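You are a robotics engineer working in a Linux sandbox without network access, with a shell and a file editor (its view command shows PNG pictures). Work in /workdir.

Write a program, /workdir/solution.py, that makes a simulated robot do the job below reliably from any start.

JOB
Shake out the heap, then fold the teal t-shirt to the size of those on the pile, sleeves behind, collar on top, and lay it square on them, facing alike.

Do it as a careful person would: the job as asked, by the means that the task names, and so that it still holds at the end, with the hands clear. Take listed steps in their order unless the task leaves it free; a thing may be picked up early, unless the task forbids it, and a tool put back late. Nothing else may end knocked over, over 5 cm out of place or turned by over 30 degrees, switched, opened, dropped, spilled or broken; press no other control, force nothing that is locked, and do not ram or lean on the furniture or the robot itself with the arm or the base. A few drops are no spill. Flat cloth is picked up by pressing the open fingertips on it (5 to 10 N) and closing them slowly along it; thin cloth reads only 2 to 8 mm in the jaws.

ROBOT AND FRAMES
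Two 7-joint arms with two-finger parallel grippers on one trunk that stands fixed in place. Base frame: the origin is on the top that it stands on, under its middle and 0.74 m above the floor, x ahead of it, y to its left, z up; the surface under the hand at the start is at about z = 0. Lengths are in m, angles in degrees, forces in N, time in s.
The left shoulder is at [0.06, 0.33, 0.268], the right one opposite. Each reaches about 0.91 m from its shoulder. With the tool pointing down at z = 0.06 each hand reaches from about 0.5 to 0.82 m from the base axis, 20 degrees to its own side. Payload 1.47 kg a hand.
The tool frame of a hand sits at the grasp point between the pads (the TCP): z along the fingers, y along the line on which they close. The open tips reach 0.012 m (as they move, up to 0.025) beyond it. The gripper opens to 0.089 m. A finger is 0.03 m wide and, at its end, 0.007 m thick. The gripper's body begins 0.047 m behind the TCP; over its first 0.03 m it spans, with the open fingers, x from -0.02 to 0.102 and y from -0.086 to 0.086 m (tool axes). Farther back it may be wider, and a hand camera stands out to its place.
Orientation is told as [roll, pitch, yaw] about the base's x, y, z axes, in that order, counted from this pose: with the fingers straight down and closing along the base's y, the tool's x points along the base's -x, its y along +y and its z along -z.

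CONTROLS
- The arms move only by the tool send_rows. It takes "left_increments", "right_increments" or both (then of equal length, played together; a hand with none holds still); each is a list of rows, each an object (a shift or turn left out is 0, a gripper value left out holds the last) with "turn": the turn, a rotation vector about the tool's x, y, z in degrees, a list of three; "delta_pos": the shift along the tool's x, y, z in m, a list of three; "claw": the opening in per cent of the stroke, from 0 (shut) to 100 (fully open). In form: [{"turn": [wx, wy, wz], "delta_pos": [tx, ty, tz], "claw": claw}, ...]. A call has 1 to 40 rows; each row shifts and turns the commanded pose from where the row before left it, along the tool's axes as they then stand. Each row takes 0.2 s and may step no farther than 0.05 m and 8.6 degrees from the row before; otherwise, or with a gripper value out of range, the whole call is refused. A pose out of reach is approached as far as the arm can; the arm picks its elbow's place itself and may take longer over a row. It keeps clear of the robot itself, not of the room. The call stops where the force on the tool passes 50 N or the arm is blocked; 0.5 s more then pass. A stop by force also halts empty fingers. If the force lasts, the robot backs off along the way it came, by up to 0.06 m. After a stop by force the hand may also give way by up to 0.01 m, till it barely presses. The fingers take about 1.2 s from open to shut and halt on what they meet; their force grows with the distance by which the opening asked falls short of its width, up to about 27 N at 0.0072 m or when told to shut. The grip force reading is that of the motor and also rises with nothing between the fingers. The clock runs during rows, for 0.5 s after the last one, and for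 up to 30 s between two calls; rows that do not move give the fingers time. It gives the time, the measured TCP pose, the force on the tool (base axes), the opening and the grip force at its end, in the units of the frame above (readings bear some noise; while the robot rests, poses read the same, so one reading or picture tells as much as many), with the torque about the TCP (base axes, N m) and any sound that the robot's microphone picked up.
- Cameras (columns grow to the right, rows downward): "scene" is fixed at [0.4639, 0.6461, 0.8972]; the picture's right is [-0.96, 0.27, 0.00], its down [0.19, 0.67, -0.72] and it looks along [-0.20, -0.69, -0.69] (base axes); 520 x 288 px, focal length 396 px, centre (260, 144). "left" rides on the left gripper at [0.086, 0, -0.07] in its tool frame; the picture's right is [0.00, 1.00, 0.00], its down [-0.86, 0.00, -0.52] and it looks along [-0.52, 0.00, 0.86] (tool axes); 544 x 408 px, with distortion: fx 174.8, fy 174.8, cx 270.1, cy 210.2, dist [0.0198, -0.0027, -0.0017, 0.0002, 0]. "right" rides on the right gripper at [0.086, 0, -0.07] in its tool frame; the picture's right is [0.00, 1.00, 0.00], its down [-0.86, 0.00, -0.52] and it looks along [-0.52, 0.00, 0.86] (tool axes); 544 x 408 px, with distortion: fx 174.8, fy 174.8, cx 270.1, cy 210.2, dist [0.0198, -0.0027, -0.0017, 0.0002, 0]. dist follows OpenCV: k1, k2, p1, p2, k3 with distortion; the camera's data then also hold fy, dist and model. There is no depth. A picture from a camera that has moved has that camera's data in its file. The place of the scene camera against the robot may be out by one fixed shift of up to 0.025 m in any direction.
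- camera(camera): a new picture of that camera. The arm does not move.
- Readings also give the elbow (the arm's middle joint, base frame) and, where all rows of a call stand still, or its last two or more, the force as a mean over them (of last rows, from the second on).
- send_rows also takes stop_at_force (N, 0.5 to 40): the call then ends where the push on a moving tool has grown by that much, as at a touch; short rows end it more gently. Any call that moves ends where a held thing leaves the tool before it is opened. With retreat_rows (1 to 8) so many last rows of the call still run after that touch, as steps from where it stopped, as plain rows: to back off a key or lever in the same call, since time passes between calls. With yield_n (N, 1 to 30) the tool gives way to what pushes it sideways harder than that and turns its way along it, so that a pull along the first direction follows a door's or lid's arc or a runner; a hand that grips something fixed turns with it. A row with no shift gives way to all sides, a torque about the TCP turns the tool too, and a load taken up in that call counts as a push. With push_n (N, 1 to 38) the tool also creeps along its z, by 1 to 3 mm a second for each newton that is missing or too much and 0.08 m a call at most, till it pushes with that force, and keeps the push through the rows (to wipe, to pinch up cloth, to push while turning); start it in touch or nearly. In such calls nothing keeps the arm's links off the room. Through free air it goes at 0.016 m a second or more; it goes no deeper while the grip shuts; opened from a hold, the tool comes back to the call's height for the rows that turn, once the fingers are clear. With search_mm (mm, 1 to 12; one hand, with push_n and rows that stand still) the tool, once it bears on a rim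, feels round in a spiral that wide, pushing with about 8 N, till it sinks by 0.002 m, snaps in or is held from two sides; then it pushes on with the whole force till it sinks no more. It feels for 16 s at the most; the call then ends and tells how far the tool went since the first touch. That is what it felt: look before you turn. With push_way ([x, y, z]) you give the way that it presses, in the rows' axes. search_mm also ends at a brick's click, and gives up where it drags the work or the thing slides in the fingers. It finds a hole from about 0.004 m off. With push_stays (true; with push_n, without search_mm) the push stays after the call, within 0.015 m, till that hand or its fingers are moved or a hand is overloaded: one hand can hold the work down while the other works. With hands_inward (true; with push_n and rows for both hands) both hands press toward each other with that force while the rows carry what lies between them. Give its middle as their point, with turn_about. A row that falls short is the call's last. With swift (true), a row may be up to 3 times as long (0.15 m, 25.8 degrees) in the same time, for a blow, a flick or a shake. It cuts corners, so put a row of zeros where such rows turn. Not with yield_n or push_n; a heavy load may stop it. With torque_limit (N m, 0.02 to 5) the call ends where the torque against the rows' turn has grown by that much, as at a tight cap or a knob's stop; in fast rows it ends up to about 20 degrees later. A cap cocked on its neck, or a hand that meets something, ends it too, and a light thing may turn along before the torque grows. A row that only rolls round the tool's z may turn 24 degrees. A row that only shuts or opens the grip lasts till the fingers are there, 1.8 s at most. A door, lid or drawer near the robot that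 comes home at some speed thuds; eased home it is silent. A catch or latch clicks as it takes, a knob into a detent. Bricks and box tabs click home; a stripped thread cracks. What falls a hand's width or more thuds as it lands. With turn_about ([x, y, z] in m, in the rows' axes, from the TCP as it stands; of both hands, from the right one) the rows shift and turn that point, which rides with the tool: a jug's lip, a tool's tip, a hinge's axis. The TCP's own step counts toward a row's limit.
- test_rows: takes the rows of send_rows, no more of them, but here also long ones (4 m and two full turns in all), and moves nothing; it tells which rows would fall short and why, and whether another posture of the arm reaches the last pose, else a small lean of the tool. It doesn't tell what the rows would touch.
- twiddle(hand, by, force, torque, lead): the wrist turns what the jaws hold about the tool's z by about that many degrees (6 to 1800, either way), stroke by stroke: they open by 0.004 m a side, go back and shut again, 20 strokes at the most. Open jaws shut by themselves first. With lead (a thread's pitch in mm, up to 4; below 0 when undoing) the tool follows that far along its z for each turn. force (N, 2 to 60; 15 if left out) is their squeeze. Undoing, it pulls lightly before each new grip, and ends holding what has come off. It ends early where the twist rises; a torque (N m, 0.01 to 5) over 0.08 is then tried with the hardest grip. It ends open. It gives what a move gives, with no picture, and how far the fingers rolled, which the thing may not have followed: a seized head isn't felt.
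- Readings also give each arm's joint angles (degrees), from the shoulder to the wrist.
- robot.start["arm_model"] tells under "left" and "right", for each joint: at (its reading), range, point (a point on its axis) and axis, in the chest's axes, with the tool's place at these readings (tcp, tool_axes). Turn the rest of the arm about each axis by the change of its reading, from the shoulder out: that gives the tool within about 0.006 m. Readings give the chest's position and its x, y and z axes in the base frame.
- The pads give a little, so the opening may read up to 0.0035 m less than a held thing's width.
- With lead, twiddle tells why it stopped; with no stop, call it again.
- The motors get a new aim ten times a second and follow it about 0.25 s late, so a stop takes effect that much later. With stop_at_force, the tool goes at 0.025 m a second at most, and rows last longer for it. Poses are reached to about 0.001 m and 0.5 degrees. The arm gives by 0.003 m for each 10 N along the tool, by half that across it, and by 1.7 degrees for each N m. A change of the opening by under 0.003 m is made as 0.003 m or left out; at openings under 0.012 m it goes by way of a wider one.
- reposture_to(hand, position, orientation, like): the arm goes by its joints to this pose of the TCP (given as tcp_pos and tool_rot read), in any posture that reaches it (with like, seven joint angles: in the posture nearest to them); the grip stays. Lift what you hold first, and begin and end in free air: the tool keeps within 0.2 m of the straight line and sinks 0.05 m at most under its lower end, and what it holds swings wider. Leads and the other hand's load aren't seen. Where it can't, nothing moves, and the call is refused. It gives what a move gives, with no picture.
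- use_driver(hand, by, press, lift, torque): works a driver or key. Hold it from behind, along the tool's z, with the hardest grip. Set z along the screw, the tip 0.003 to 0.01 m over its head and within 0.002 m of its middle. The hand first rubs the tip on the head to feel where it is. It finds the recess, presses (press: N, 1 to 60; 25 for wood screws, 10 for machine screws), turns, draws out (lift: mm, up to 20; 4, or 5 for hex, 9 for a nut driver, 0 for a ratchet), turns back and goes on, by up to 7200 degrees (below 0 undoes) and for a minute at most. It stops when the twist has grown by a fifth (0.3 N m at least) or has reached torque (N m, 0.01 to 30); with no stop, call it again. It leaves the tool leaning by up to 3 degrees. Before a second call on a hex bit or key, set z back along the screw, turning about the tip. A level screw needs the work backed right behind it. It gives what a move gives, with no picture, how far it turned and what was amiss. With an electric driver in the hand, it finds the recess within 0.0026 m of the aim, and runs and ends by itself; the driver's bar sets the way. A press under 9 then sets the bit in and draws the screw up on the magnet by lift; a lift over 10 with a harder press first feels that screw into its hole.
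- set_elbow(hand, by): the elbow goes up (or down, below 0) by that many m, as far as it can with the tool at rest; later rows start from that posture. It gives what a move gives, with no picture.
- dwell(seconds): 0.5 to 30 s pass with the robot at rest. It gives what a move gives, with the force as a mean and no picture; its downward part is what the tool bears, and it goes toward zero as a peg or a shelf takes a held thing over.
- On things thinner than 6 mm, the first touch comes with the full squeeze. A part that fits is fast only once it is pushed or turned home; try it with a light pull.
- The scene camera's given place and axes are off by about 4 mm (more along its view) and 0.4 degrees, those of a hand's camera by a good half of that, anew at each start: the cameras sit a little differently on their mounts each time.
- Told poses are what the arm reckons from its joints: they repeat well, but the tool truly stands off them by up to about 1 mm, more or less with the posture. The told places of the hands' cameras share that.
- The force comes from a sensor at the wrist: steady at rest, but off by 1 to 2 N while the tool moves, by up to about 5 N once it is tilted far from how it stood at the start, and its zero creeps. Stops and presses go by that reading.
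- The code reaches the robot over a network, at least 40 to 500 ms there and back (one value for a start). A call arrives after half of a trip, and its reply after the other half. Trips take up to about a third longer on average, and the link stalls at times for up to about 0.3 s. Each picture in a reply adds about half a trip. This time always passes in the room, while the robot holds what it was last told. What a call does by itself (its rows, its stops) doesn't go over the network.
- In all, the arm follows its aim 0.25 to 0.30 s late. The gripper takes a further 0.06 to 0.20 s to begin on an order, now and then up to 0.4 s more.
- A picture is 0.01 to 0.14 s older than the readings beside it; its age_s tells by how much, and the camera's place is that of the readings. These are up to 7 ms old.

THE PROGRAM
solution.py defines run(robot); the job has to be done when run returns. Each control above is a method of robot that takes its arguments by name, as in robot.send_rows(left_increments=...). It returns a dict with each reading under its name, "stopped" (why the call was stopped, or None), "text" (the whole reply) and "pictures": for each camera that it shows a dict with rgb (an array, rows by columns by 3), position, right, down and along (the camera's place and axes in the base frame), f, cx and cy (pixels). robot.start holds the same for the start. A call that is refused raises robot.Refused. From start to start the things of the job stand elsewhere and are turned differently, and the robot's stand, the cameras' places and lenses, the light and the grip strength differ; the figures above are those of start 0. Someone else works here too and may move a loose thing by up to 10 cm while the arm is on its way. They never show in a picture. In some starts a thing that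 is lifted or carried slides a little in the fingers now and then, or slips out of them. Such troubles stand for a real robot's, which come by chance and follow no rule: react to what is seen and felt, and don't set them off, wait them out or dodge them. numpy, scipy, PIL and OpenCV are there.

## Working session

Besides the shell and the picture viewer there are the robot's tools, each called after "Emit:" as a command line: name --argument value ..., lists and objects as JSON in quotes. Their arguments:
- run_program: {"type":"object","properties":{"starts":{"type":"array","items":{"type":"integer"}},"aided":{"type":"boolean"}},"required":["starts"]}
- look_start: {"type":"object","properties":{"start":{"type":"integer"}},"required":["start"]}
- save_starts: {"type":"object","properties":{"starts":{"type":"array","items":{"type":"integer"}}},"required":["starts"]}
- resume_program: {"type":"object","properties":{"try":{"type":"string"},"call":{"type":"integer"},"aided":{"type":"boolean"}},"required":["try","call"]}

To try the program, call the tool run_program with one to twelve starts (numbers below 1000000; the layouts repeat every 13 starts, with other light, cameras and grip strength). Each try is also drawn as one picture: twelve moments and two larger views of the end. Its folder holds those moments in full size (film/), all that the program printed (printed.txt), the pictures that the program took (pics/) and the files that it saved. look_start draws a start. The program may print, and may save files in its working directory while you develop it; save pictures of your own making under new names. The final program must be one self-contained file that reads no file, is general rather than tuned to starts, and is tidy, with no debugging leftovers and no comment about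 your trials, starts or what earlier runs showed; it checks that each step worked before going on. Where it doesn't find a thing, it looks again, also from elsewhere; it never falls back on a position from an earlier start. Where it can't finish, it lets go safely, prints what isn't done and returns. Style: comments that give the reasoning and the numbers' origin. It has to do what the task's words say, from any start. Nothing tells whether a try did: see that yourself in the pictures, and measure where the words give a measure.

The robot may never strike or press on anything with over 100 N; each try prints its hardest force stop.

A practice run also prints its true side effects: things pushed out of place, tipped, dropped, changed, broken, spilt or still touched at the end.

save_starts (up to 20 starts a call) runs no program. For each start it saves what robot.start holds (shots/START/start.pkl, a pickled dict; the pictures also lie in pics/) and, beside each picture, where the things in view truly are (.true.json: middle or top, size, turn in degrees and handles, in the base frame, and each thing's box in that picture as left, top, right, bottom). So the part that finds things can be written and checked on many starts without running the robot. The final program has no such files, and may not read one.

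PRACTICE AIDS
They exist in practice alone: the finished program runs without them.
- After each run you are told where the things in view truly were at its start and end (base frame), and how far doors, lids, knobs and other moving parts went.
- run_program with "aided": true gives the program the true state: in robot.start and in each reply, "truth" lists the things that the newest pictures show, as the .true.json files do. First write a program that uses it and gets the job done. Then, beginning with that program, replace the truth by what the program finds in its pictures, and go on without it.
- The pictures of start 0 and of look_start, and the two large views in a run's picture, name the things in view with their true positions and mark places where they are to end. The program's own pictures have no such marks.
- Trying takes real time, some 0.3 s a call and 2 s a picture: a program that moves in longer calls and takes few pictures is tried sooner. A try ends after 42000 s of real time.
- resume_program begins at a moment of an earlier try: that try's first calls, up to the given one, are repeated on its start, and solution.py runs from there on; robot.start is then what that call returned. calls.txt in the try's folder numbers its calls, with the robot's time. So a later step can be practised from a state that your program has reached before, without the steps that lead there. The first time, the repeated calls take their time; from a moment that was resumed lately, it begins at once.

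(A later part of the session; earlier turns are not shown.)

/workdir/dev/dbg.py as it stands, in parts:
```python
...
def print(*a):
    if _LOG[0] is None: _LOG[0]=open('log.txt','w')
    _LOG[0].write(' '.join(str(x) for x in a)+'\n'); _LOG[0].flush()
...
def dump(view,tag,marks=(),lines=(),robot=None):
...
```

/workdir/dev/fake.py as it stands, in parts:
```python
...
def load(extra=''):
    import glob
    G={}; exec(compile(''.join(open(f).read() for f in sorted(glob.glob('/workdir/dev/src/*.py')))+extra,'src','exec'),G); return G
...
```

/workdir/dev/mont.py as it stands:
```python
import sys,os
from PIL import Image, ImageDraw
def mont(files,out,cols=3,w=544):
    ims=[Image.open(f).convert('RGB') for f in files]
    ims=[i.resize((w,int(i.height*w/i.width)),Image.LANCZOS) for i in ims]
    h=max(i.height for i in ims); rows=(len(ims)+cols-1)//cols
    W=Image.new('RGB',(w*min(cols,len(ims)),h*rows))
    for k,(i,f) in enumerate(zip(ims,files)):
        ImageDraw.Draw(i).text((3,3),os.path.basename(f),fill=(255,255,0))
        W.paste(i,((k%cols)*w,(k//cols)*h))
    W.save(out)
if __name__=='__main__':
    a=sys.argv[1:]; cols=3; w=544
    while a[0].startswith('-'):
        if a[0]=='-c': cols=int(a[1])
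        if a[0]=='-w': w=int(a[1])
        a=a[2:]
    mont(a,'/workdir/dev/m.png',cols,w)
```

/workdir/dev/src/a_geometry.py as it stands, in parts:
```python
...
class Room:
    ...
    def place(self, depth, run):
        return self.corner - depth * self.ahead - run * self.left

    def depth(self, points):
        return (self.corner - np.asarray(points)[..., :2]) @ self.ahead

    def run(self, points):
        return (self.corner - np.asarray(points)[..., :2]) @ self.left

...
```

```bash
cd /workdir/dev; cat dbg.py common.py e2.py e3.py start9.py fake.py
```

```text
# ======== development logging (not part of the final program)
import time as _time, pickle as _pickle
from PIL import Image as _Image
_T0=_time.time()
_LOG=[None]
def print(*a):
    if _LOG[0] is None: _LOG[0]=open('log.txt','w')
    _LOG[0].write(' '.join(str(x) for x in a)+'\n'); _LOG[0].flush()
class Logged:
    def __init__(s,robot):
        s.r=robot; s.start=robot.start; s.Refused=robot.Refused; s.n=0; s.truth=robot.start.get('truth'); s.clock=0
    def __getattr__(s,name):
        f=getattr(s.r,name)
        def call(**kw):
            r=f(**kw); s.n+=1
            if r.get('truth'): s.truth=r['truth']
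            if name=='camera':
                print(f"[{s.n}] cam {kw['camera']}"); return r
            s.clock=r.get('clock')
            line=f"[{s.n}] t={r.get('clock')} real={_time.time()-_T0:.0f}"
            for h in HANDS:
                if h+'_increments' in kw or kw.get('hand')==h:
                    line+=f" | {h[0].upper()} {np.round(r[h+'_tcp_pos'],3).tolist()} F{r[h+'_wrist_force']} g{r[h+'_finger_gap']*1000:.1f}"
            if r.get('stopped'): line+=' STOP '+r['stopped']
            for l in r.get('text','').split('\n'):
                if ':' not in l and l.strip() and not l.startswith('stopped'): line+=' ## '+l
            print(line)
            with open('state.txt','a') as fh: fh.write(repr({'n':s.n,**{k:v for k,v in r.items() if k not in('text','pictures')}})+'\n')
            return r
        return call
    def shirt(s):
        for t in s.truth or []:
            if t['name']=='teal t-shirt': return t
    def say(s,tag):
        t=s.shirt()
        if t: print('   ',tag,'corners',t['own_corners'],'neck',t['neck'],'open',t['lies_open'],'top',t['top_z'])
_NV=[0]
def dump(view,tag,marks=(),lines=(),robot=None):
    im=view.rgb.copy()
    pt=lambda m:tuple(int(round(x)) for x in view.cell(np.asarray(m)[:2])[::-1])
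    for m in marks: cv2.circle(im,pt(m),3,(255,0,0),-1)
    for l in lines: cv2.polylines(im,[np.array([pt(m) for m in l],np.int32)],False,(255,0,255),1)
    t=robot.shirt() if robot else None
    if t:
        for k,c in enumerate(t['own_corners']+[t['neck']]): cv2.putText(im,'hhssn'[k],pt(c),0,0.45,(255,255,0),1)
    _NV[0]+=1; name=f'v{_NV[0]:02d}_{tag}'
    _Image.fromarray(im).save(name+'.png')
    _pickle.dump({'shots':view.shots,'corner':view.room.corner,'angle':view.room.angle,'truth':t},open(name+'.pkl','wb'))
    print('    view',name)

def grid_points(room,d0,d1,r0,r1):
    return np.array([room.place(d,r) for d in np.linspace(d0,d1,5) for r in np.linspace(r0,r1,7)])
def look(b,eyes,want):
    routes={};costs={}
    for h,pts in want.items():
        c=pts.mean(0); cs=[c+b.room.ahead*a+b.room.left*l for a in(-.08,0,.08) for l in(-.1,0,.1)]
        routes[h],costs[h]=eyes.viewpoints(h,pts,cs)
    b.go(b.plan(routes,costs,'a look'),{h:STROKE for h in want},speed=0.5)
    return [eyes.shot(h) for h in want]
def shirt_mask(view,rmax):
    m=(view.least_teal>0.33)&(view.room.run(view.xy)<rmax)
    return ndimage.binary_fill_holes(largest_part(ndimage.binary_opening(m,iterations=1)))
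def tip_of(view,mask,u):
    P=view.xy[mask]; s=P@u; tip=P[s>s.max()-0.004].mean(0); d=np.linalg.norm(P-tip,axis=1)
    out=unit(P[d<0.025].mean(0)-P[d<0.07].mean(0)); return P[d<0.028].mean(0),out
def pinch(b,h,xy,closing,opening=0.055):
    routes=[];costs=[]
    for yaw in yaws_near(heading(closing)-90,b.aim[h][3],180):
        for tilt in (0,-15,15,-30,30):
            g=pose(xy,tip_reach(opening)+0.012+0.015*abs(np.sin(np.radians(tilt))),yaw,tilt*direction(yaw))
            routes.append(over_the_top(b.aim[h],g)); costs.append(abs(tilt)/15)
    w=b.plan({h:routes},{h:np.array(costs)},'a pinch')[h]
    b.go({h:w},{h:opening},speed=0.45)
    low=w[-1]-[0,0,0.011,0,0,0]
    b.send({h:np.linspace(w[-1],low,3)[1:]})
    b.send({h:np.tile(b.aim[h],(8,1))},{h:np.r_[opening,np.linspace(opening,0,6),0]},push_n=7)
    b.grip({h:0})
def hang(b,h,places,z=0.58):
    a=b.aim[h]; routes=[];costs=[]
    for k,xy in enumerate(places):
      for zz in (z,z-0.03):
        for dy in range(-120,121,60):
            for l,d in [(l,d) for l in (45,70,90) for d in range(0,360,45)]:
                lean=l*direction(d)
                routes.append([pose(a[:2]*.7+xy*.3,0.25,a[3]+dy*.4,lean*.35),pose(xy,zz,a[3]+dy,lean)]); costs.append(k*0.5+(z-zz)*30)
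    b.go(b.plan({h:routes},{h:np.array(costs)},'lifting'),speed=0.35)
def shake(b,h):
    a=b.aim[h]; d=a-[0,0,0.07,0,0,0]
    b.send({h:np.array([d,a,d,a,d,a,a])},swift=True)
def trail(b,h,xy,z):
    a=b.aim[h]; routes=[]
    for dy in range(-120,121,40):
        for f in (0,0.3,0.6,1):
            routes.append([pose(xy,z,a[3]+dy,a[4:]*f)])
    b.go(b.plan({h:routes},None,'trailing'),speed=0.3)

def carry(b,points,what,leans=((0,0),),yaws=(0,),pref=None,**kw):
    """points: hand -> list of xyz; the tool's lean and yaw at each waypoint blend from now to a choice"""
    routes={};costs={}
    for h,P in points.items():
        a=b.aim[h]; P=np.array(P,float); n=len(P); R=[];C=[]
        for dy in yaws:
            for l in (leans[h] if isinstance(leans,dict) else leans):
                t=np.arange(1,n+1)[:,None]/n
                R.append(np.column_stack([P,a[3]+dy*t,a[4:]*(1-t)+np.array(l)*t])); C.append(abs(dy)/60+np.linalg.norm(l)/60)
        routes[h]=np.array(R);costs[h]=np.array(C)
    b.go(b.plan(routes,costs,what),**kw)
ALL_LEANS=[(0,0)]+[l*direction(d) for l in(30,50,70,90) for d in range(0,360,45)]

def grid_points(room,d0,d1,r0,r1):
    return np.array([room.place(d,r) for d in np.linspace(d0,d1,5) for r in np.linspace(r0,r1,7)])
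def look(b,eyes,want):
    routes={};costs={}
    for h,pts in want.items():
        c=pts.mean(0); cs=[c+b.room.ahead*a+b.room.left*l for a in(-.08,0,.08) for l in(-.1,0,.1)]
        routes[h],costs[h]=eyes.viewpoints(h,pts,cs)
    b.go(b.plan(routes,costs,'a look'),{h:STROKE for h in want},speed=0.5)
    return [eyes.shot(h) for h in want]
def shirt_mask(view,rmax):
    m=(view.least_teal>0.33)&(view.room.run(view.xy)<rmax)
    return ndimage.binary_fill_holes(largest_part(ndimage.binary_opening(m,iterations=1)))
def tip_of(view,mask,u):
    P=view.xy[mask]; s=P@u; tip=P[s>s.max()-0.004].mean(0); d=np.linalg.norm(P-tip,axis=1)
    out=unit(P[d<0.025].mean(0)-P[d<0.07].mean(0)); return P[d<0.028].mean(0),out
def pinch(b,h,xy,closing,opening=0.055):
    routes=[];costs=[]
    for yaw in yaws_near(heading(closing)-90,b.aim[h][3],180):
        for tilt in (0,-15,15,-30,30):
            g=pose(xy,tip_reach(opening)+0.012+0.015*abs(np.sin(np.radians(tilt))),yaw,tilt*direction(yaw))
            routes.append(over_the_top(b.aim[h],g)); costs.append(abs(tilt)/15)
    w=b.plan({h:routes},{h:np.array(costs)},'a pinch')[h]
    b.go({h:w},{h:opening},speed=0.45)
    low=w[-1]-[0,0,0.011,0,0,0]
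    b.send({h:np.linspace(w[-1],low,3)[1:]})
    b.send({h:np.tile(b.aim[h],(8,1))},{h:np.r_[opening,np.linspace(opening,0,6),0]},push_n=7)
    b.grip({h:0})
def hang(b,h,places,z=0.58):
    a=b.aim[h]; routes=[];costs=[]
    for k,xy in enumerate(places):
      for zz in (z,z-0.03):
        for dy in range(-120,121,60):
            for l,d in [(l,d) for l in (45,70,90) for d in range(0,360,45)]:
                lean=l*direction(d)
                routes.append([pose(a[:2]*.7+xy*.3,0.25,a[3]+dy*.4,lean*.35),pose(xy,zz,a[3]+dy,lean)]); costs.append(k*0.5+(z-zz)*30)
    b.go(b.plan({h:routes},{h:np.array(costs)},'lifting'),speed=0.35)
def shake(b,h):
    a=b.aim[h]; d=a-[0,0,0.07,0,0,0]
    b.send({h:np.array([d,a,d,a,d,a,a])},swift=True)
def trail(b,h,xy,z):
    a=b.aim[h]; routes=[]
    for dy in range(-120,121,40):
        for f in (0,0.3,0.6,1):
            routes.append([pose(xy,z,a[3]+dy,a[4:]*f)])
    b.go(b.plan({h:routes},None,'trailing'),speed=0.3)
def run(robot):
    robot=Logged(robot)
    b=Body(robot); room=b.room=find_room([robot.start['pictures'][h] for h in HANDS]); eyes=Eyes(b)
    print('room',room.corner,room.angle)
    B=room.run([0,0])>0.6
    shots=look(b,eyes,{'left':grid_points(room,.15,.5,.1,.45),'right':grid_points(room,.1,.58,.72,1.1)})
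    v=TopView(room,shots); m=shirt_mask(v,0.62)
    g,out=tip_of(v,m,unit(room.ahead-room.left*0.5)); dump(v,'survey',[g],[[g,g+out*.05]],robot)
    pinch(b,'left',g,across(out))
    hang(b,'left',[room.place(d,r) for d in(.27,.22) for r in(.48,.42)])
    robot.say('hung'); shake(b,'left'); b.picture('scene'); robot.say('shaken')
    trail(b,'left',room.place(.2,.1),0.2); robot.say('trailed')
    v=TopView(room,look(b,eyes,{'right':grid_points(room,.1,.4,.35,.62)})); m=shirt_mask(v,0.68)
    g,out=tip_of(v,m,-room.left); dump(v,'tip1',[g],[[g,g+out*.05]],robot)
    pinch(b,'right',g,across(out))
    b.grip({'left':STROKE})
    b.go(b.plan({'left':[[pose(room.place(d,r),0.3,b.aim['left'][3]+dy)] for d in(.15,.25) for r in(0.0,-0.1) for dy in(-60,0,60)]}),speed=.5)
    hang(b,'right',[room.place(d,r) for d in(.25,.2) for r in((.36,.42) if B else (.25,.3,.35))])
    robot.say('hung'); shake(b,'right'); b.picture('scene'); robot.say('shaken')
    trail(b,'right',room.place(.2,.7),0.2); robot.say('trailed')
    v=TopView(room,look(b,eyes,{'left':grid_points(room,.1,.4,.15,.45)})); m=shirt_mask(v,0.62)
    g,out=tip_of(v,m,room.left); dump(v,'tip2',[g],[[g,g+out*.05]],robot)
    pinch(b,'left',g,across(out))
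    robot.say('end')
def run(robot):
    robot=Logged(robot)
    print(list(robot.start))
    import pickle
    S=pickle.load(open('/workdir/shots/9/start.pkl','rb')) if 0 else None
    robot.start={**START9,**robot.start}
    robot.start['pictures']={h:robot.camera(camera=h)['pictures'][h] for h in HANDS}
    b=Body(robot); room=b.room=Room([0.43617351,0.44725124],6.5); eyes=Eyes(b)
    P=lambda d,r,z:[*room.place(d,r),z]
    carry(b,{'left':[P(.26,.33,.25),P(.3,.26,.46)],'right':[P(.26,.66,.3),P(.3,.60,.46)]},'lift',ALL_LEANS,(-60,0,60),speed=0.3)
    robot.say('lifted')
    for w in (0.36,0.375,0.39,0.405,0.42,0.435,0.45):
        carry(b,{'left':[P(.3,.43-w/2,.46)],'right':[P(.3,.43+w/2,.46)]},'stretch',{h:[b.aim[h][4:]] for h in HANDS},rest=1)
        f=(b.force('right')-b.force('left'))[:2]@room.left/2
        robot.say(f'w {w} f {f:.1f}')
        if f>2: break
    b.picture('scene')
    a={h:b.aim[h] for h in HANDS}; d=np.array([*room.ahead*0.06,-0.02,0,0,0])
    b.send({h:np.array([a[h]+d,a[h]-d*.5,a[h]+d,a[h]-d*.5,a[h],a[h]]) for h in HANDS},swift=True)
    robot.say('shaken')
    w-=0.01
    carry(b,{'left':[P(.38,.43-w/2,.38)],'right':[P(.38,.43+w/2,.38)]},'back',ALL_LEANS,(0,),speed=0.3)
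    robot.say('back')
    carry(b,{'left':[P(.2,.43-w/2,.18),P(.09,.43-w/2,.04)],'right':[P(.2,.43+w/2,.18),P(.09,.43+w/2,.04)]},'lay',[(0,0)]+[l*direction(d) for l in(20,40) for d in range(0,360,45)],(-60,-30,0,30,60),speed=0.22)
    robot.say('laid')
    b.grip({h:0.04 for h in HANDS})
    v=TopView(room,look(b,eyes,{'left':grid_points(room,.03,.5,.18,.45),'right':grid_points(room,.03,.5,.42,.7)}))
    dump(v,'flat',robot=robot); robot.say('end')

START9={'arm_model': {'left': {'at': [35.87, -6.11, 17.97, 114.7, 1.91, 71.14, -126.87], 'range': [[-175.0, 175.0], [-116.0, 118.0], [-175.0, 175.0], [-3.0, 181.0], [-175.0, 175.0], [-95.0, 178.0], [-175.0, 175.0]], 'point': [[0.06, 0.33, 0.0], [0.06, 0.33, 0.0], [0.0347, 0.3483, 0.2914], [0.0655, 0.3061, 0.2967], [0.2729, 0.0252, 0.2592], [0.2729, 0.0252, 0.2592], [0.3186, -0.0355, 0.1622]], 'axis': [[0.0, 0.0, -1.0], [0.586, 0.8103, 0.0], [0.0863, -0.0624, -0.9943], [0.806, 0.591, 0.0329], [-0.5681, 0.7567, 0.3235], [0.8, 0.6, 0.0013], [-0.0009, -0.0009, 1.0]], 'slides': [False, False, False, False, False, False, False], 'tcp': [0.3188, -0.0354, 0.0124], 'tool_axes': [[-1.0, 0.0, -0.0009], [0.0, 1.0, 0.0009], [0.0009, 0.0009, -1.0]]}, 'right': {'at': [-70.1, -22.94, 39.82, 125.3, 15.09, 73.27, 143.0], 'range': [[-175.0, 175.0], [-116.0, 118.0], [-175.0, 175.0], [-3.0, 181.0], [-175.0, 175.0], [-95.0, 178.0], [-175.0, 175.0]], 'point': [[0.06, -0.33, 0.0], [0.06, -0.33, 0.0], [0.0211, -0.2226, 0.2699], [0.0654, -0.2461, 0.2856], [0.3566, -0.4404, 0.2587], [0.3566, -0.4404, 0.2587], [0.4173, -0.4862, 0.1617]], 'axis': [[0.0, 0.0, 1.0], [0.9403, 0.3404, 0.0], [-0.1327, 0.3665, 0.9209], [0.5214, 0.816, -0.2496], [0.7646, -0.5767, -0.2878], [0.6021, 0.7984, -0.0003], [-0.0001, -0.0003, -1.0]], 'slides': [False, False, False, False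, False, False, False], 'tcp': [0.4173, -0.4863, 0.0119], 'tool_axes': [[-1.0, 0.0003, 0.0001], [0.0003, 1.0, -0.0003], [-0.0001, -0.0003, -1.0]]}}}
"""kinematic stand-in for the robot (no cloth)"""
import pickle,sys,numpy as np
sys.path.insert(0,'/workdir/dev')
class Fake:
    class Refused(Exception): pass
    def __init__(s,i,G):
        s.G=G; s.start=pickle.load(open(f'/workdir/shots/{i}/start.pkl','rb')); s.state={k:v for k,v in s.start.items() if k not in('pictures',)}
        s.arms={h:G['Arm'](s.start['arm_model'][h],np.array(s.start['chest position'])) for h in G['HANDS']}
        s.q={h:s.arms[h].at.copy() for h in s.arms}; s.clock=0; s.render=None
    def send_rows(s,**kw):
        Rot=s.G['Rotation']; n=0
        for h in s.arms:
            rows=kw.get(h+'_increments')
            if not rows: continue
            n=len(rows); assert n<=40
            p,R,_,_=s.arms[h].forward(s.q[h][None]); p,R=p[0],R[0]; P=[]; k=3 if kw.get('swift') else 1
            for r in rows:
                assert np.linalg.norm(r['delta_pos'])<=0.05*k+1e-9,r; assert np.linalg.norm(r['turn'])<=8.6*k,r
                p=p+R@r['delta_pos']; R=R@Rot.from_rotvec(r['turn'],degrees=True).as_matrix(); P.append(s.G['pose_from'](p,R))
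                if 'claw' in r: s.state[h+'_finger_gap']=max(0.004,r['claw']*0.00089)
            q,e=s.arms[h].follow(s.q[h],np.array(P+P[-1:])[None]); s.q[h]=q[0,-1]
            p,R,_,_=s.arms[h].forward(s.q[h][None])
            s.state[h+'_tcp_pos']=p[0].round(4).tolist(); s.state[h+'_tool_rot']=Rot.from_matrix(R[0]@s.G['TOOL_DOWN']).as_euler('xyz',degrees=True).round(2).tolist(); s.state[h+'_joint angles']=np.degrees(s.q[h]).round(1).tolist()
        s.clock+=0.2*n+0.6; s.state['clock']=round(s.clock,1)
        return {**s.state,'pictures':{}}
    def camera(s,camera):
        p=dict(s.start['pictures'][camera])
        if camera!='scene':
            t,R,_,_=s.arms[camera].forward(s.q[camera][None]); t,R=t[0],R[0]
            p.update(position=t+R@[0.086,0,-0.07],right=R@[0,1,0],down=R@[-0.856,0,-0.517],along=R@[-0.517,0,0.856])
        if s.render: p['rgb']=s.render(p)
        return {'pictures':{camera:p},'stopped':None}
def load(extra=''):
    import glob
    G={}; exec(compile(''.join(open(f).read() for f in sorted(glob.glob('/workdir/dev/src/*.py')))+extra,'src','exec'),G); return G
def painter(G,polys):
    import cv2
    def render(p):
        im=np.full(p['rgb'].shape,150,np.uint8)
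        for poly in polys():
            poly=np.asarray(poly); dense=np.concatenate([np.linspace(poly[i-1],poly[i],12) for i in range(len(poly))])
            u,v,_=G['project'](p,np.column_stack([dense,np.full(len(dense),.003)]))
            cv2.fillPoly(im,[np.clip(np.stack([u,v],1),-3000,3000).astype(np.int32)],(35,125,115))
        return im
    return render
```

```bash
cd /workdir; ls runs; ls runs/*/ | head -80; ls runs/005_start9/ runs/005_start9/film
```

```text
002_start7
003_start2
004_start0
004_start6
004_start7
004_start9
005_start9
runs/002_start7/:
pics

runs/003_start2/:
calls.txt
film
film.png
pics
printed.txt
solution.py

runs/004_start0/:
calls.txt
film
film.png
pics
printed.txt
solution.py
v01_survey.pkl
v01_survey.png
v02_tip1.pkl
v02_tip1.png

runs/004_start6/:
calls.txt
film
film.png
pics
printed.txt
solution.py

runs/004_start7/:
calls.txt
film
film.png
pics
printed.txt
solution.py
v01_survey.pkl
v01_survey.png
v02_tip1.pkl
v02_tip1.png

runs/004_start9/:
calls.txt
film
film.png
pics
printed.txt
solution.py
v01_survey.pkl
v01_survey.png
v02_tip1.pkl
v02_tip1.png
v03_tip2.pkl
v03_tip2.png

runs/005_start9/:
calls.txt
film
film.png
log.txt
pics
printed.txt
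solution.py
state.txt
v01_flat.pkl
v01_flat.png
runs/005_start9/:
calls.txt
film
film.png
log.txt
pics
printed.txt
solution.py
state.txt
v01_flat.pkl
v01_flat.png

runs/005_start9/film:
00_0s.png
01_5s.png
02_11s.png
03_22s.png
04_28s.png
05_34s.png
06_41s.png
07_46s.png
08_59s.png
09_67s.png
10_74s.png
11_78s.png
```

View /workdir/start0/pics/000_scene.png

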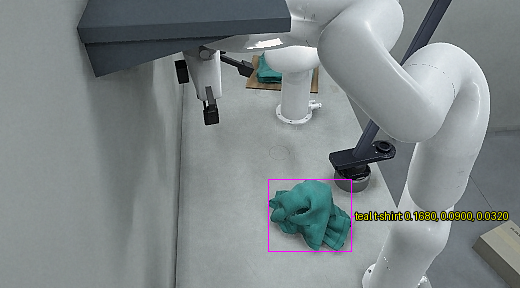

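```bash
cd /workdir; python3 -c "
from PIL import Image
im=Image.open('runs/005_start9/v01_flat.png'); print(im.size); im=im.resize((im.width*2,im.height*2),Image.LANCZOS); im.save('dev/m.png')"; cat runs/005_start9/log.txt | cut -c1-260; cat runs/005_start9/printed.txt | tail -20
```

```text
(645, 345)
['stopped', 'text', 'clock', 'left_tcp_pos', 'left_tool_rot', 'left_wrist_force', 'left_mean force', 'left_torque', 'left_finger_gap', 'left_grip_force', 'left_joint angles', 'left_elbow', 'right_tcp_pos', 'right_tool_rot', 'right_wrist_force', 'right_mean for
[1] cam left
[2] cam right
[3] t=62.9 real=1119 | L [0.169, 0.156, 0.458] F[0.8, -0.1, 0.1] g6.0 | R [0.205, -0.182, 0.46] F[0.1, 0.2, -0.9] g4.8
    lifted corners [[0.221, -0.113, 0.116], [0.2, 0.176, 0.172], [0.186, 0.164, 0.435], [0.214, -0.191, 0.436]] neck [0.251, -0.035, 0.373] open 0.22 top 0.465
[4] t=63.9 real=1140 | L [0.167, 0.165, 0.461] F[0.5, -0.2, 0.2] g6.0 | R [0.207, -0.193, 0.46] F[-0.1, 0.3, -0.8] g4.8
    w 0.36 f 0.3 corners [[0.21, -0.11, 0.119], [0.185, 0.179, 0.174], [0.184, 0.172, 0.437], [0.216, -0.202, 0.436]] neck [0.241, -0.041, 0.386] open 0.2 top 0.468
[5] t=64.8 real=1159 | L [0.166, 0.172, 0.459] F[0.7, -0.7, -0.1] g6.0 | R [0.208, -0.2, 0.46] F[0.0, 0.3, -1.1] g4.8
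    w 0.375 f 0.5 corners [[0.209, -0.111, 0.121], [0.18, 0.177, 0.172], [0.183, 0.18, 0.436], [0.217, -0.209, 0.437]] neck [0.243, -0.042, 0.396] open 0.19 top 0.466
[6] t=65.8 real=1179 | L [0.164, 0.18, 0.46] F[0.9, -1.4, -0.2] g6.0 | R [0.209, -0.207, 0.46] F[0.1, 1.4, -0.6] g4.8
    w 0.39 f 1.4 corners [[0.209, -0.108, 0.125], [0.176, 0.176, 0.173], [0.181, 0.187, 0.437], [0.218, -0.216, 0.436]] neck [0.239, -0.044, 0.403] open 0.19 top 0.468
[7] t=66.8 real=1196 | L [0.164, 0.187, 0.46] F[1.1, -3.3, -0.1] g6.0 | R [0.209, -0.216, 0.46] F[-0.4, 2.7, -0.5] g4.8
    w 0.405 f 3.1 corners [[0.212, -0.109, 0.131], [0.176, 0.173, 0.174], [0.181, 0.194, 0.437], [0.218, -0.224, 0.436]] neck [0.232, -0.047, 0.401] open 0.16 top 0.467
[8] cam scene
[9] t=68.7 real=1232 | L [0.162, 0.187, 0.46] F[1.0, -2.6, 0.0] g6.0 | R [0.208, -0.216, 0.461] F[-0.7, 2.8, -0.8] g4.8
    shaken corners [[0.187, -0.118, 0.131], [0.144, 0.163, 0.173], [0.18, 0.194, 0.437], [0.217, -0.224, 0.437]] neck [0.224, -0.048, 0.396] open 0.16 top 0.468
[10] t=70.8 real=1273 | L [0.086, 0.174, 0.38] F[0.3, -0.2, -0.2] g5.2 | R [0.131, -0.22, 0.38] F[-0.4, 0.8, -0.6] g4.4
    back corners [[0.129, -0.119, 0.05], [0.089, 0.176, 0.101], [0.086, 0.165, 0.351], [0.13, -0.219, 0.353]] neck [0.129, -0.052, 0.302] open 0.13 top 0.391
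[11] t=73.9 real=1346 | L [0.373, 0.206, 0.039] F[0.4, -1.1, 0.2] g5.2 | R [0.418, -0.186, 0.04] F[-0.2, 1.0, 0.2] g4.4
    laid corners [[0.133, -0.11, 0.006], [0.169, 0.172, 0.002], [0.369, 0.199, 0.01], [0.423, -0.191, 0.014]] neck [0.395, -0.023, 0.002] open 0.61 top 0.051
[12] t=75.3 real=1369 | L [0.373, 0.206, 0.039] F[0.1, 0.0, 0.3] g40.4 | R [0.418, -0.186, 0.04] F[-0.5, -0.1, -0.4] g39.6
[13] t=77.7 real=1390 | L [0.201, 0.171, 0.282] F[0.4, 0.2, 0.3] g88.8 | R [0.323, -0.197, 0.282] F[0.2, -0.4, -0.1] g88.8
[14] cam left
[15] cam right
    view v01_flat
    end corners [[0.133, -0.11, 0.007], [0.169, 0.172, 0.002], [0.369, 0.205, 0.005], [0.429, -0.189, 0.009]] neck [0.393, -0.013, 0.002] open 0.65 top 0.038
```

View /workdir/dev/m.png

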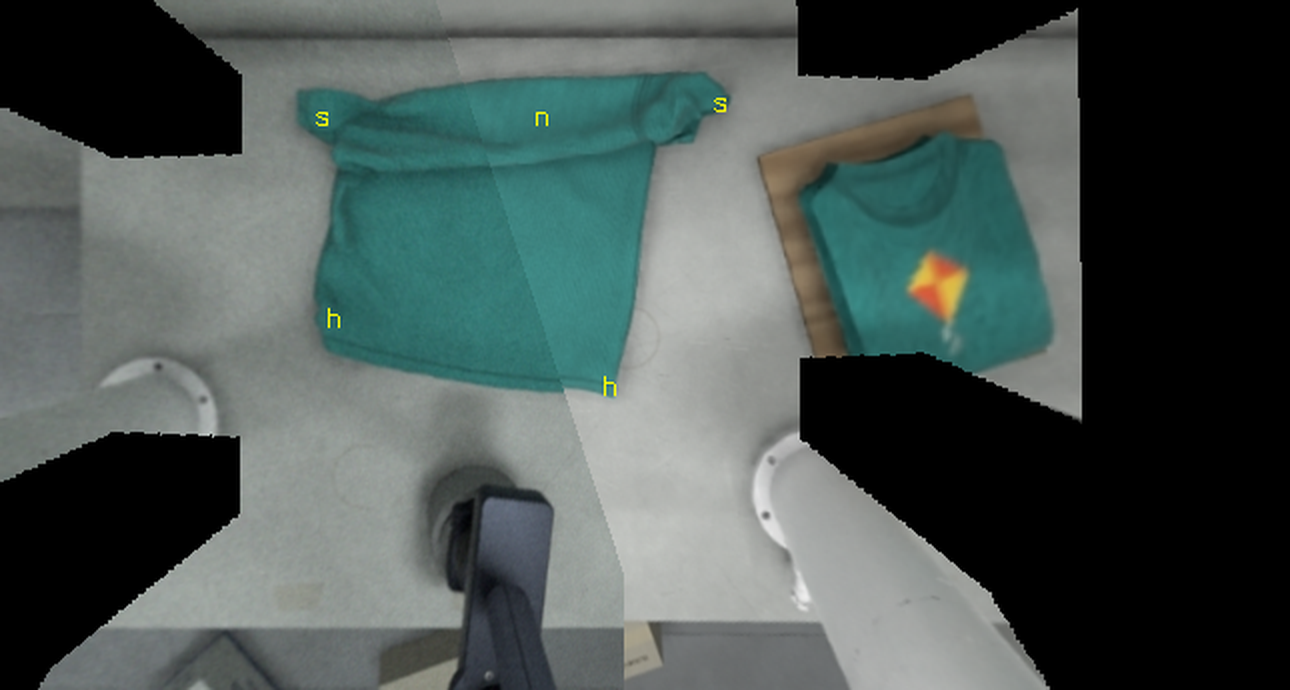

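View /workdir/runs/005_start9/film.png

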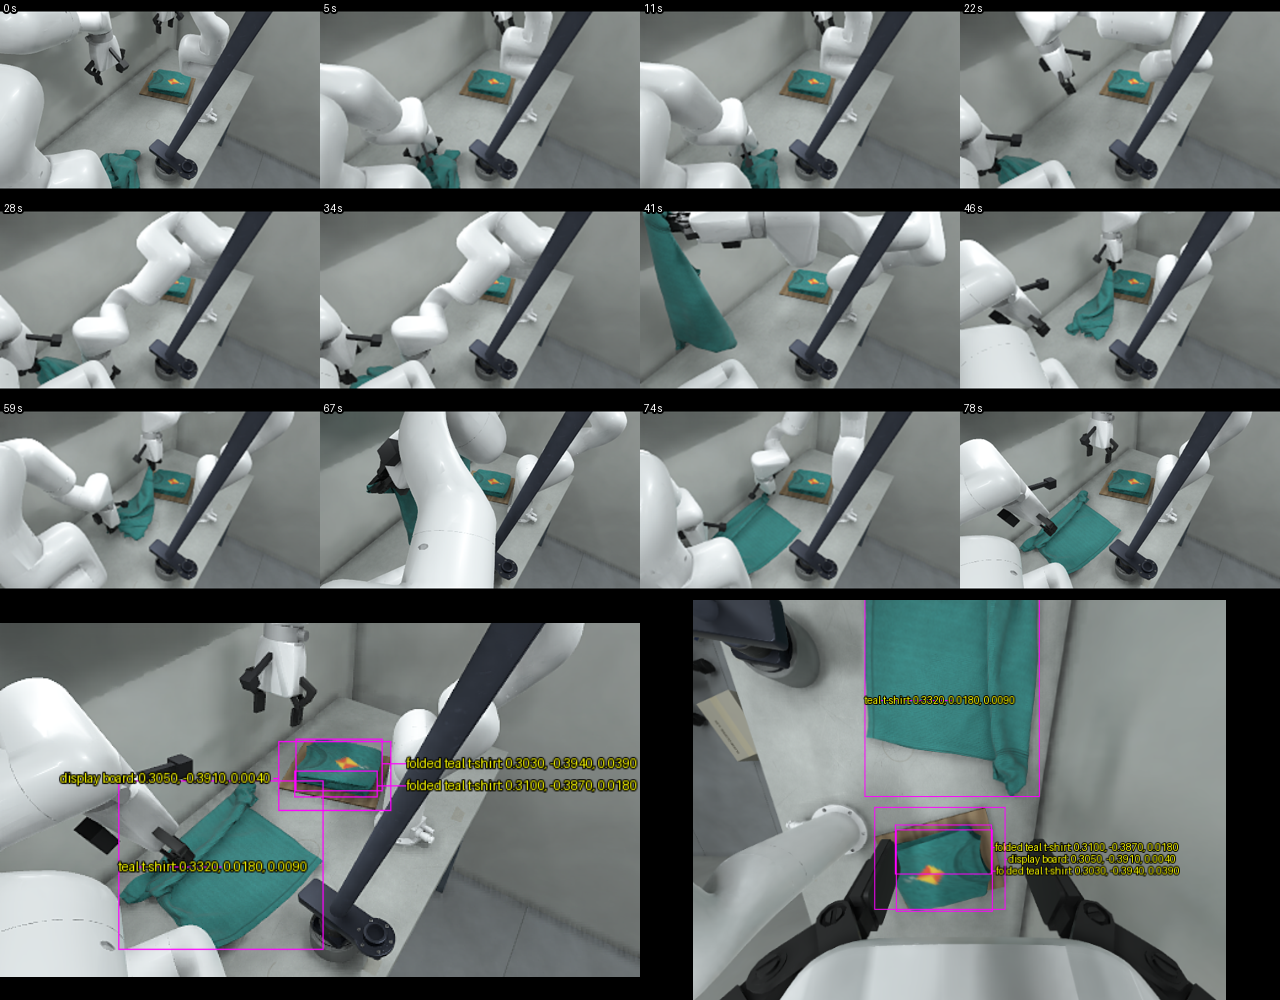

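```bash
cd /workdir/dev; cat > t8.py <<'E'
import fake,pickle,json,glob,numpy as np
G=fake.load()
rooms={}
for i in range(13):
    S=pickle.load(open(f'/workdir/shots/{i}/start.pkl','rb'))
    room=G['find_room']([S['pictures'][h] for h in G['HANDS']])
    T={}
    for f in glob.glob(f'/workdir/shots/{i}/pics/*.true.json'):
        d=json.load(open(f))
        for t in (d if isinstance(d,list) else d.get('things',d)):
            T[t['name']+str(round(t.get('middle',t.get('centre',[0,0,0]))[2],3))]=t
    if i==0: print(T)
    tc=lambda p:(round(float(room.depth(np.array(p))),3),round(float(room.run(np.array(p))),3))
    s=f"{i} ang {room.angle:.1f} L{tc([.06,.33])} R{tc([.06,-.33])} post{tc([0,0])}"
    rooms[i]=dict(corner=room.corner,angle=room.angle,T=T)
    print(s)
pickle.dump(rooms,open('rooms.pkl','wb'))
E
python3 t8.py
```

```text
{'teal t-shirt0.032': {'name': 'teal t-shirt', 'centre': [0.168, 0.09, 0.032], 'corners': [[0.063, 0.128, 0.005], [0.223, -0.018, 0.004], [0.269, 0.071, 0.011], [0.137, 0.211, 0.012]], 'top_z': 0.108, 'own_corners': [[0.254, 0.09, 0.002], [0.175, 0.084, 0.001], [0.137, 0.195, 0.001], [0.211, 0.007, 0.001]], 'lies_open': 0.2, 'neck': [0.084, 0.132, 0.002], 'box': [290, -3, 434, 84]}}
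0 ang -9.5 L(0.499, 0.075) R(0.39, 0.726) post(0.504, 0.41)
1 ang 2.0 L(0.473, 0.412) R(0.496, 1.072) post(0.544, 0.74)
2 ang 0.8 L(0.436, 0.061) R(0.444, 0.721) post(0.5, 0.39)
3 ang 10.8 L(0.388, 0.077) R(0.511, 0.725) post(0.508, 0.39)
4 ang -8.0 L(0.475, 0.075) R(0.383, 0.728) post(0.488, 0.41)
5 ang -12.0 L(0.522, 0.455) R(0.385, 1.1) post(0.512, 0.79)
6 ang 11.2 L(0.361, 0.068) R(0.49, 0.715) post(0.484, 0.38)
7 ang -2.0 L(0.488, 0.408) R(0.465, 1.068) post(0.536, 0.74)
8 ang -2.2 L(0.489, 0.123) R(0.463, 0.782) post(0.536, 0.455)
9 ang 6.5 L(0.387, 0.074) R(0.462, 0.73) post(0.484, 0.395)
10 ang 12.0 L(0.381, 0.06) R(0.518, 0.705) post(0.508, 0.37)
11 ang -10.5 L(0.489, 0.04) R(0.369, 0.689) post(0.488, 0.375)
12 ang 8.0 L(0.391, 0.067) R(0.483, 0.72) post(0.496, 0.385)
```

```bash
cd /workdir/dev; cat > t9.py <<'E'
import fake,pickle,numpy as np,cv2
G=fake.load(); R=pickle.load(open('rooms.pkl','rb'))
ims=[]
for i in range(13):
    room=G['Room'](R[i]['corner'],R[i]['angle']); T=R[i]['T']
    S=400; im=np.full((int(.68*S),int(1.25*S),3),255,np.uint8)
    px=lambda p:(int((room.run(np.array(p[:2]))+.03)*S),int((room.depth(np.array(p[:2]))+.03)*S))
    cv2.rectangle(im,px(room.place(0,0)),px(room.place(.6,1.19)),(0,0,0),1)
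    for b,c in(([.06,.33],(255,0,0)),([.06,-.33],(0,0,255))):
        cv2.circle(im,px(b),int(.063*S),c,-1); cv2.circle(im,px(b),int(.21*S),c,1); cv2.circle(im,px(b),int(.72*S),c,1)
    cv2.circle(im,px([0,0]),int(.05*S),(80,80,80),-1)
    s=''
    for k,t in T.items():
        if t['name']=='teal t-shirt': cv2.polylines(im,[np.array([px(c) for c in t['corners']])],True,(0,150,150),1)
        elif i==0: print(t)
        if t['name'].startswith('folded') and t['centre'][2]>.03:
            yaw=t.get('yaw',t.get('turn')); c=np.array(t['centre'][:2]); u=G['direction'](yaw+90); v=G['across'](u)
            cv2.polylines(im,[np.array([px(c+u*a*.1145+v*b*.0945) for a,b in((1,1),(1,-1),(-1,-1),(-1,1))])],True,(0,150,0),2)
            cv2.circle(im,px(c+u*.1),4,(0,150,0),-1)
            print(i,'pile',round(float(room.depth(c)),3),round(float(room.run(c)),3),'dir rel',round(G['wrap'](yaw+90-room.angle)),'fold end to R base',np.linalg.norm(c-u*.1145-[.06,-.33]).round(3),'to L',np.linalg.norm(c-u*.1145-[.06,.33]).round(3))
    cv2.putText(im,str(i),(20,40),0,1,(0,0,0),2); ims.append(im)
ims+= [ims[0]*0+255]*2
from PIL import Image
Image.fromarray(np.vstack([np.hstack(ims[k:k+3]) for k in range(0,15,3)])).save('m.png')
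E
python3 t9.py
```

```text
1 pile 0.318 0.786 dir rel 24 fold end to R base 0.25 to L 0.423
2 pile 0.343 0.919 dir rel 2 fold end to R base 0.203 to L 0.863
3 pile 0.439 0.934 dir rel -2 fold end to R base 0.21 to L 0.87
5 pile 0.312 0.858 dir rel 1 fold end to R base 0.244 to L 0.416
6 pile 0.254 0.935 dir rel -10 fold end to R base 0.234 to L 0.846
7 pile 0.255 0.861 dir rel 27 fold end to R base 0.188 to L 0.522
8 pile 0.239 0.863 dir rel -7 fold end to R base 0.129 to L 0.739
9 pile 0.228 0.821 dir rel 16 fold end to R base 0.175 to L 0.781
10 pile 0.243 0.852 dir rel -16 fold end to R base 0.201 to L 0.761
11 pile 0.331 0.895 dir rel 4 fold end to R base 0.228 to L 0.866
12 pile 0.229 0.86 dir rel 30 fold end to R base 0.25 to L 0.853
```

View /workdir/dev/m.png

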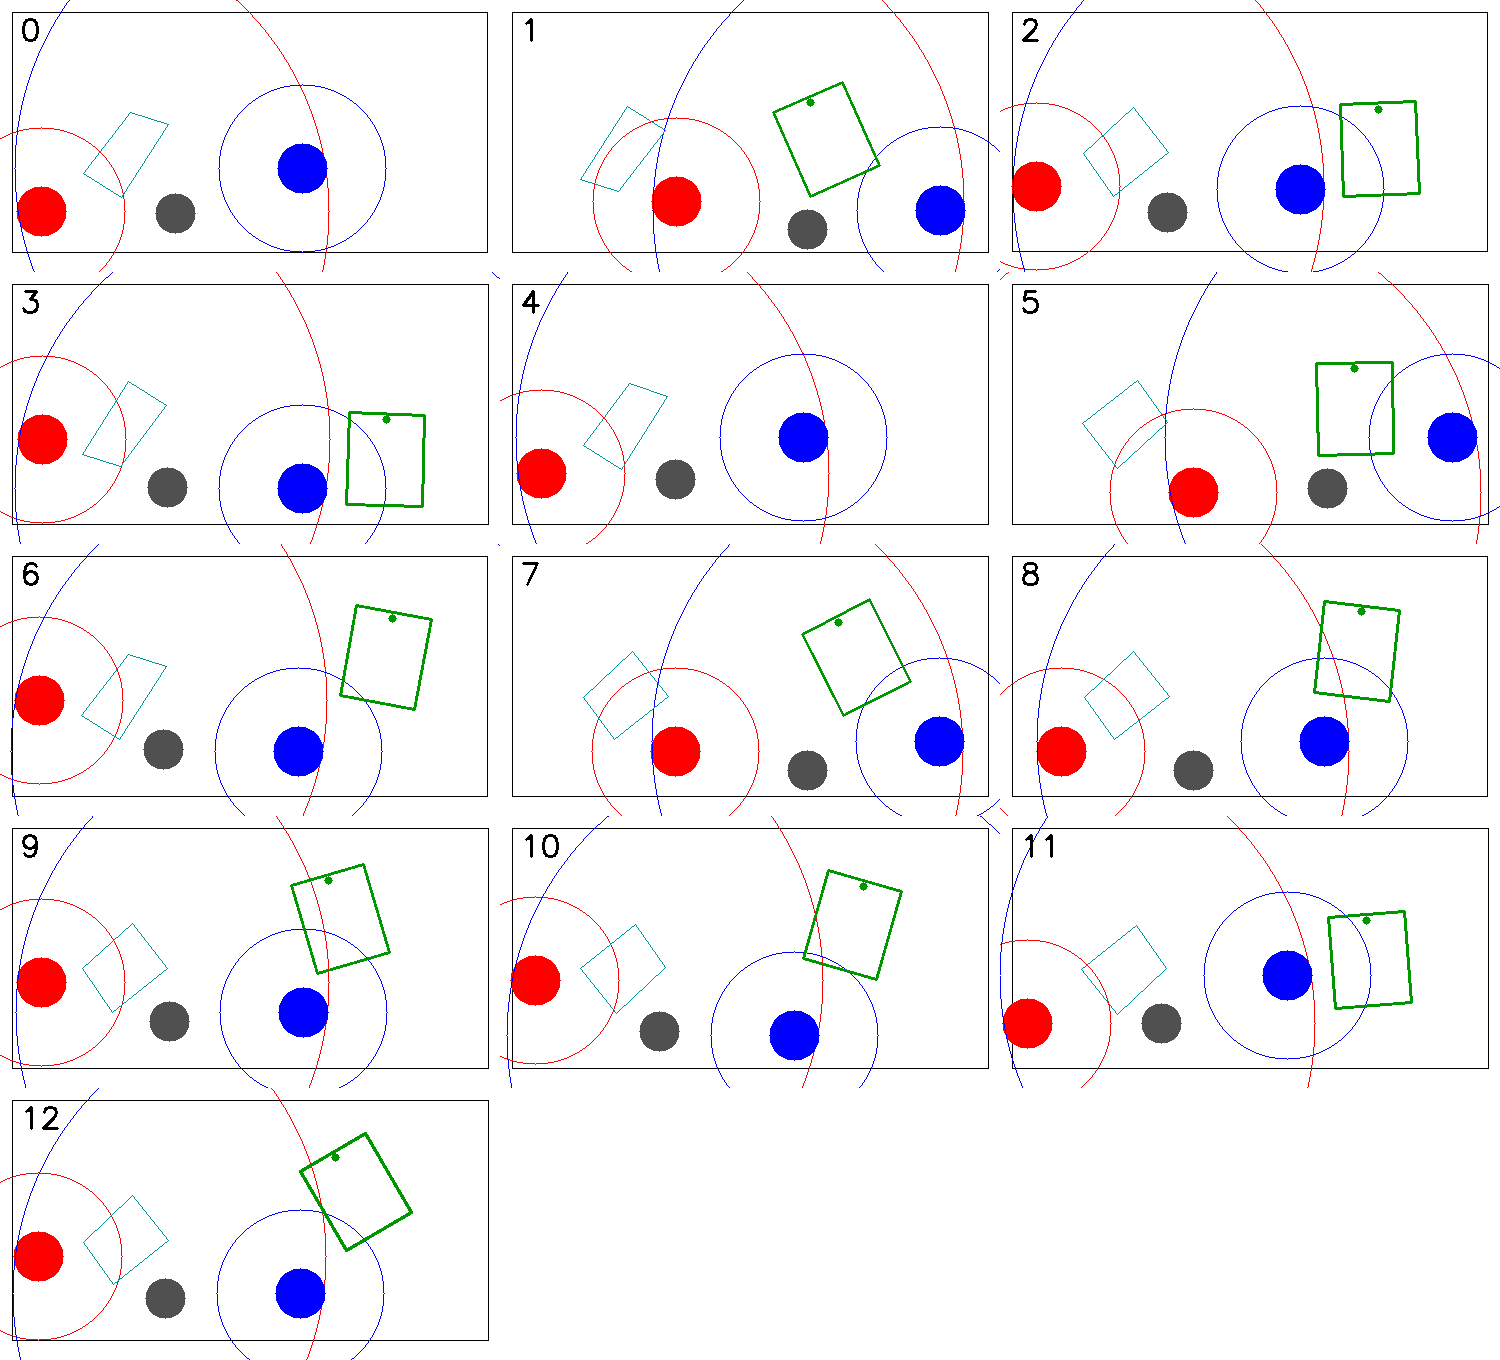

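```bash
cd /workdir; cut -c1-200 runs/004_start9/printed.txt | head -50; cat runs/004_start9/calls.txt | cut -c1-200 | head -12
```

```text
room [0.43617351 0.44725124] 6.5
[1] t=2.1 real=5 | L [0.162, 0.039, 0.3] F[0.1, -0.1, -0.1] g88.8 | R [0.335, -0.581, 0.268] F[-0.2, 0.0, -0.1] g88.8
[2] cam left
[3] cam right
    view v01_survey
[4] t=5.2 real=15 | L [0.214, 0.123, 0.034] F[0.1, 0.3, 0.2] g54.8
[5] t=6.1 real=28 | L [0.216, 0.122, 0.026] F[-0.6, 1.7, 8.8] g55.6
[6] t=9.9 real=84 | L [0.217, 0.122, 0.029] F[-0.3, 1.1, 7.9] g8.0
[7] t=10.7 real=103 | L [0.217, 0.122, 0.029] F[-0.3, 1.3, 7.9] g8.0
[8] t=14.2 real=164 | L [0.221, -0.058, 0.578] F[1.0, 0.3, -0.3] g7.6
    hung corners [[0.269, -0.051, 0.457], [0.288, -0.079, 0.471], [0.311, -0.106, 0.455], [0.207, -0.043, 0.256]] neck [0.208, -0.09, 0.488] open 0.12 top 0.59
[9] t=16.3 real=194 | L [0.221, -0.058, 0.579] F[0.9, 0.1, -0.1] g7.6
[10] cam scene
    shaken corners [[0.264, -0.047, 0.451], [0.287, -0.075, 0.47], [0.292, -0.108, 0.441], [0.198, -0.053, 0.244]] neck [0.209, -0.09, 0.49] open 0.11 top 0.591
[11] t=19.1 real=244 | L [0.247, 0.326, 0.199] F[0.2, -0.1, -0.5] g7.2
    trailed corners [[0.233, 0.329, 0.079], [0.272, 0.319, 0.097], [0.292, 0.321, 0.062], [0.167, 0.174, 0.001]] neck [0.247, 0.255, 0.145] open 0.16 top 0.214
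[12] t=21.8 real=290 | R [0.283, -0.011, 0.279] F[0.0, -0.1, -0.2] g88.8
[13] cam right
    view v02_tip1
[14] t=26.6 real=367 | R [0.165, 0.176, 0.034] F[-0.2, -0.6, -0.2] g54.8
[15] t=27.6 real=387 | R [0.163, 0.176, 0.025] F[0.1, -0.8, 3.6] g55.2
[16] t=31.6 real=461 | R [0.165, 0.178, 0.028] F[1.9, -0.5, 8.2] g5.2
[17] t=32.3 real=482 | R [0.165, 0.178, 0.028] F[1.8, -0.5, 8.1] g5.2
[18] t=34.3 real=515 | L [0.248, 0.326, 0.2] F[0.4, 0.4, 0.2] g88.8
[19] t=35.7 real=534 | L [0.287, 0.431, 0.3] F[0.1, 0.2, 0.2] g88.8
[20] t=39.2 real=594 | R [0.215, 0.173, 0.576] F[0.7, 0.0, -0.7] g4.8
    hung corners [[0.276, 0.153, 0.307], [0.206, 0.148, 0.159], [0.297, 0.255, 0.222], [0.233, 0.193, 0.576]] neck [0.281, 0.164, 0.46] open 0.13 top 0.61
[21] t=41.3 real=626 | R [0.215, 0.173, 0.576] F[0.7, -0.4, -0.7] g4.8
[22] cam scene
    shaken corners [[0.263, 0.156, 0.303], [0.203, 0.155, 0.153], [0.281, 0.225, 0.216], [0.233, 0.192, 0.576]] neck [0.286, 0.161, 0.463] open 0.12 top 0.611
[23] t=44.4 real=677 | R [0.316, -0.272, 0.199] F[0.4, -0.3, 0.0] g4.8
    trailed corners [[0.29, -0.077, 0.006], [0.237, -0.002, 0.002], [0.324, 0.016, 0.001], [0.316, -0.271, 0.173]] neck [0.363, -0.181, 0.033] open 0.29 top 0.208
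[24] t=46.5 real=709 | L [0.214, 0.186, 0.281] F[0.1, 0.3, 0.1] g88.8
[25] cam left
    view v03_tip2
[26] t=49.4 real=758 | L [0.304, 0.024, 0.034] F[0.4, 0.1, 0.4] g54.8
[27] t=50.4 real=773 | L [0.306, 0.024, 0.024] F[0.6, 0.9, 4.5] g54.8
[28] t=59.0 real=928 | L [0.306, 0.023, 0.027] F[2.2, 0.0, 7.0] g6.0
[29] t=59.8 real=951 | L [0.306, 0.023, 0.027] F[2.1, 0.0, 7.0] g6.0
    end corners [[0.294, -0.082, 0.002], [0.239, -0.001, 0.002], [0.306, 0.015, 0.0], [0.316, -0.27, 0.173]] neck [0.367, -0.184, 0.033] open 0.29 top 0.208
1 2.1 s send_rows
2 2.2 s camera
3 2.3 s camera
4 5.2 s send_rows
5 6.1 s send_rows
6 9.9 s send_rows
7 10.7 s send_rows
8 14.2 s send_rows
9 16.3 s send_rows
10 16.3 s camera
11 19.1 s send_rows
12 21.8 s send_rows
```

```bash
cd /workdir; python3 dev/mont.py -c 3 -w 520 runs/004_start9/v0*.png runs/004_start0/v0*.png runs/004_start7/v02*.png; ls runs/005_start9/pics runs/004_start9/pics
```

```text
runs/004_start9/pics:
000_left.json
000_left.png
000_right.json
000_right.png
000_scene.json
000_scene.png
002_left.json
002_left.png
003_right.json
003_right.png
013_scene.json
013_scene.png
017_right.json
017_right.png
029_scene.json
029_scene.png
033_left.json
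033_left.png

runs/005_start9/pics:
040_left.json
040_left.png
041_right.json
041_right.png
048_scene.json
048_scene.png
055_left.json
055_left.png
056_right.json
056_right.png
```

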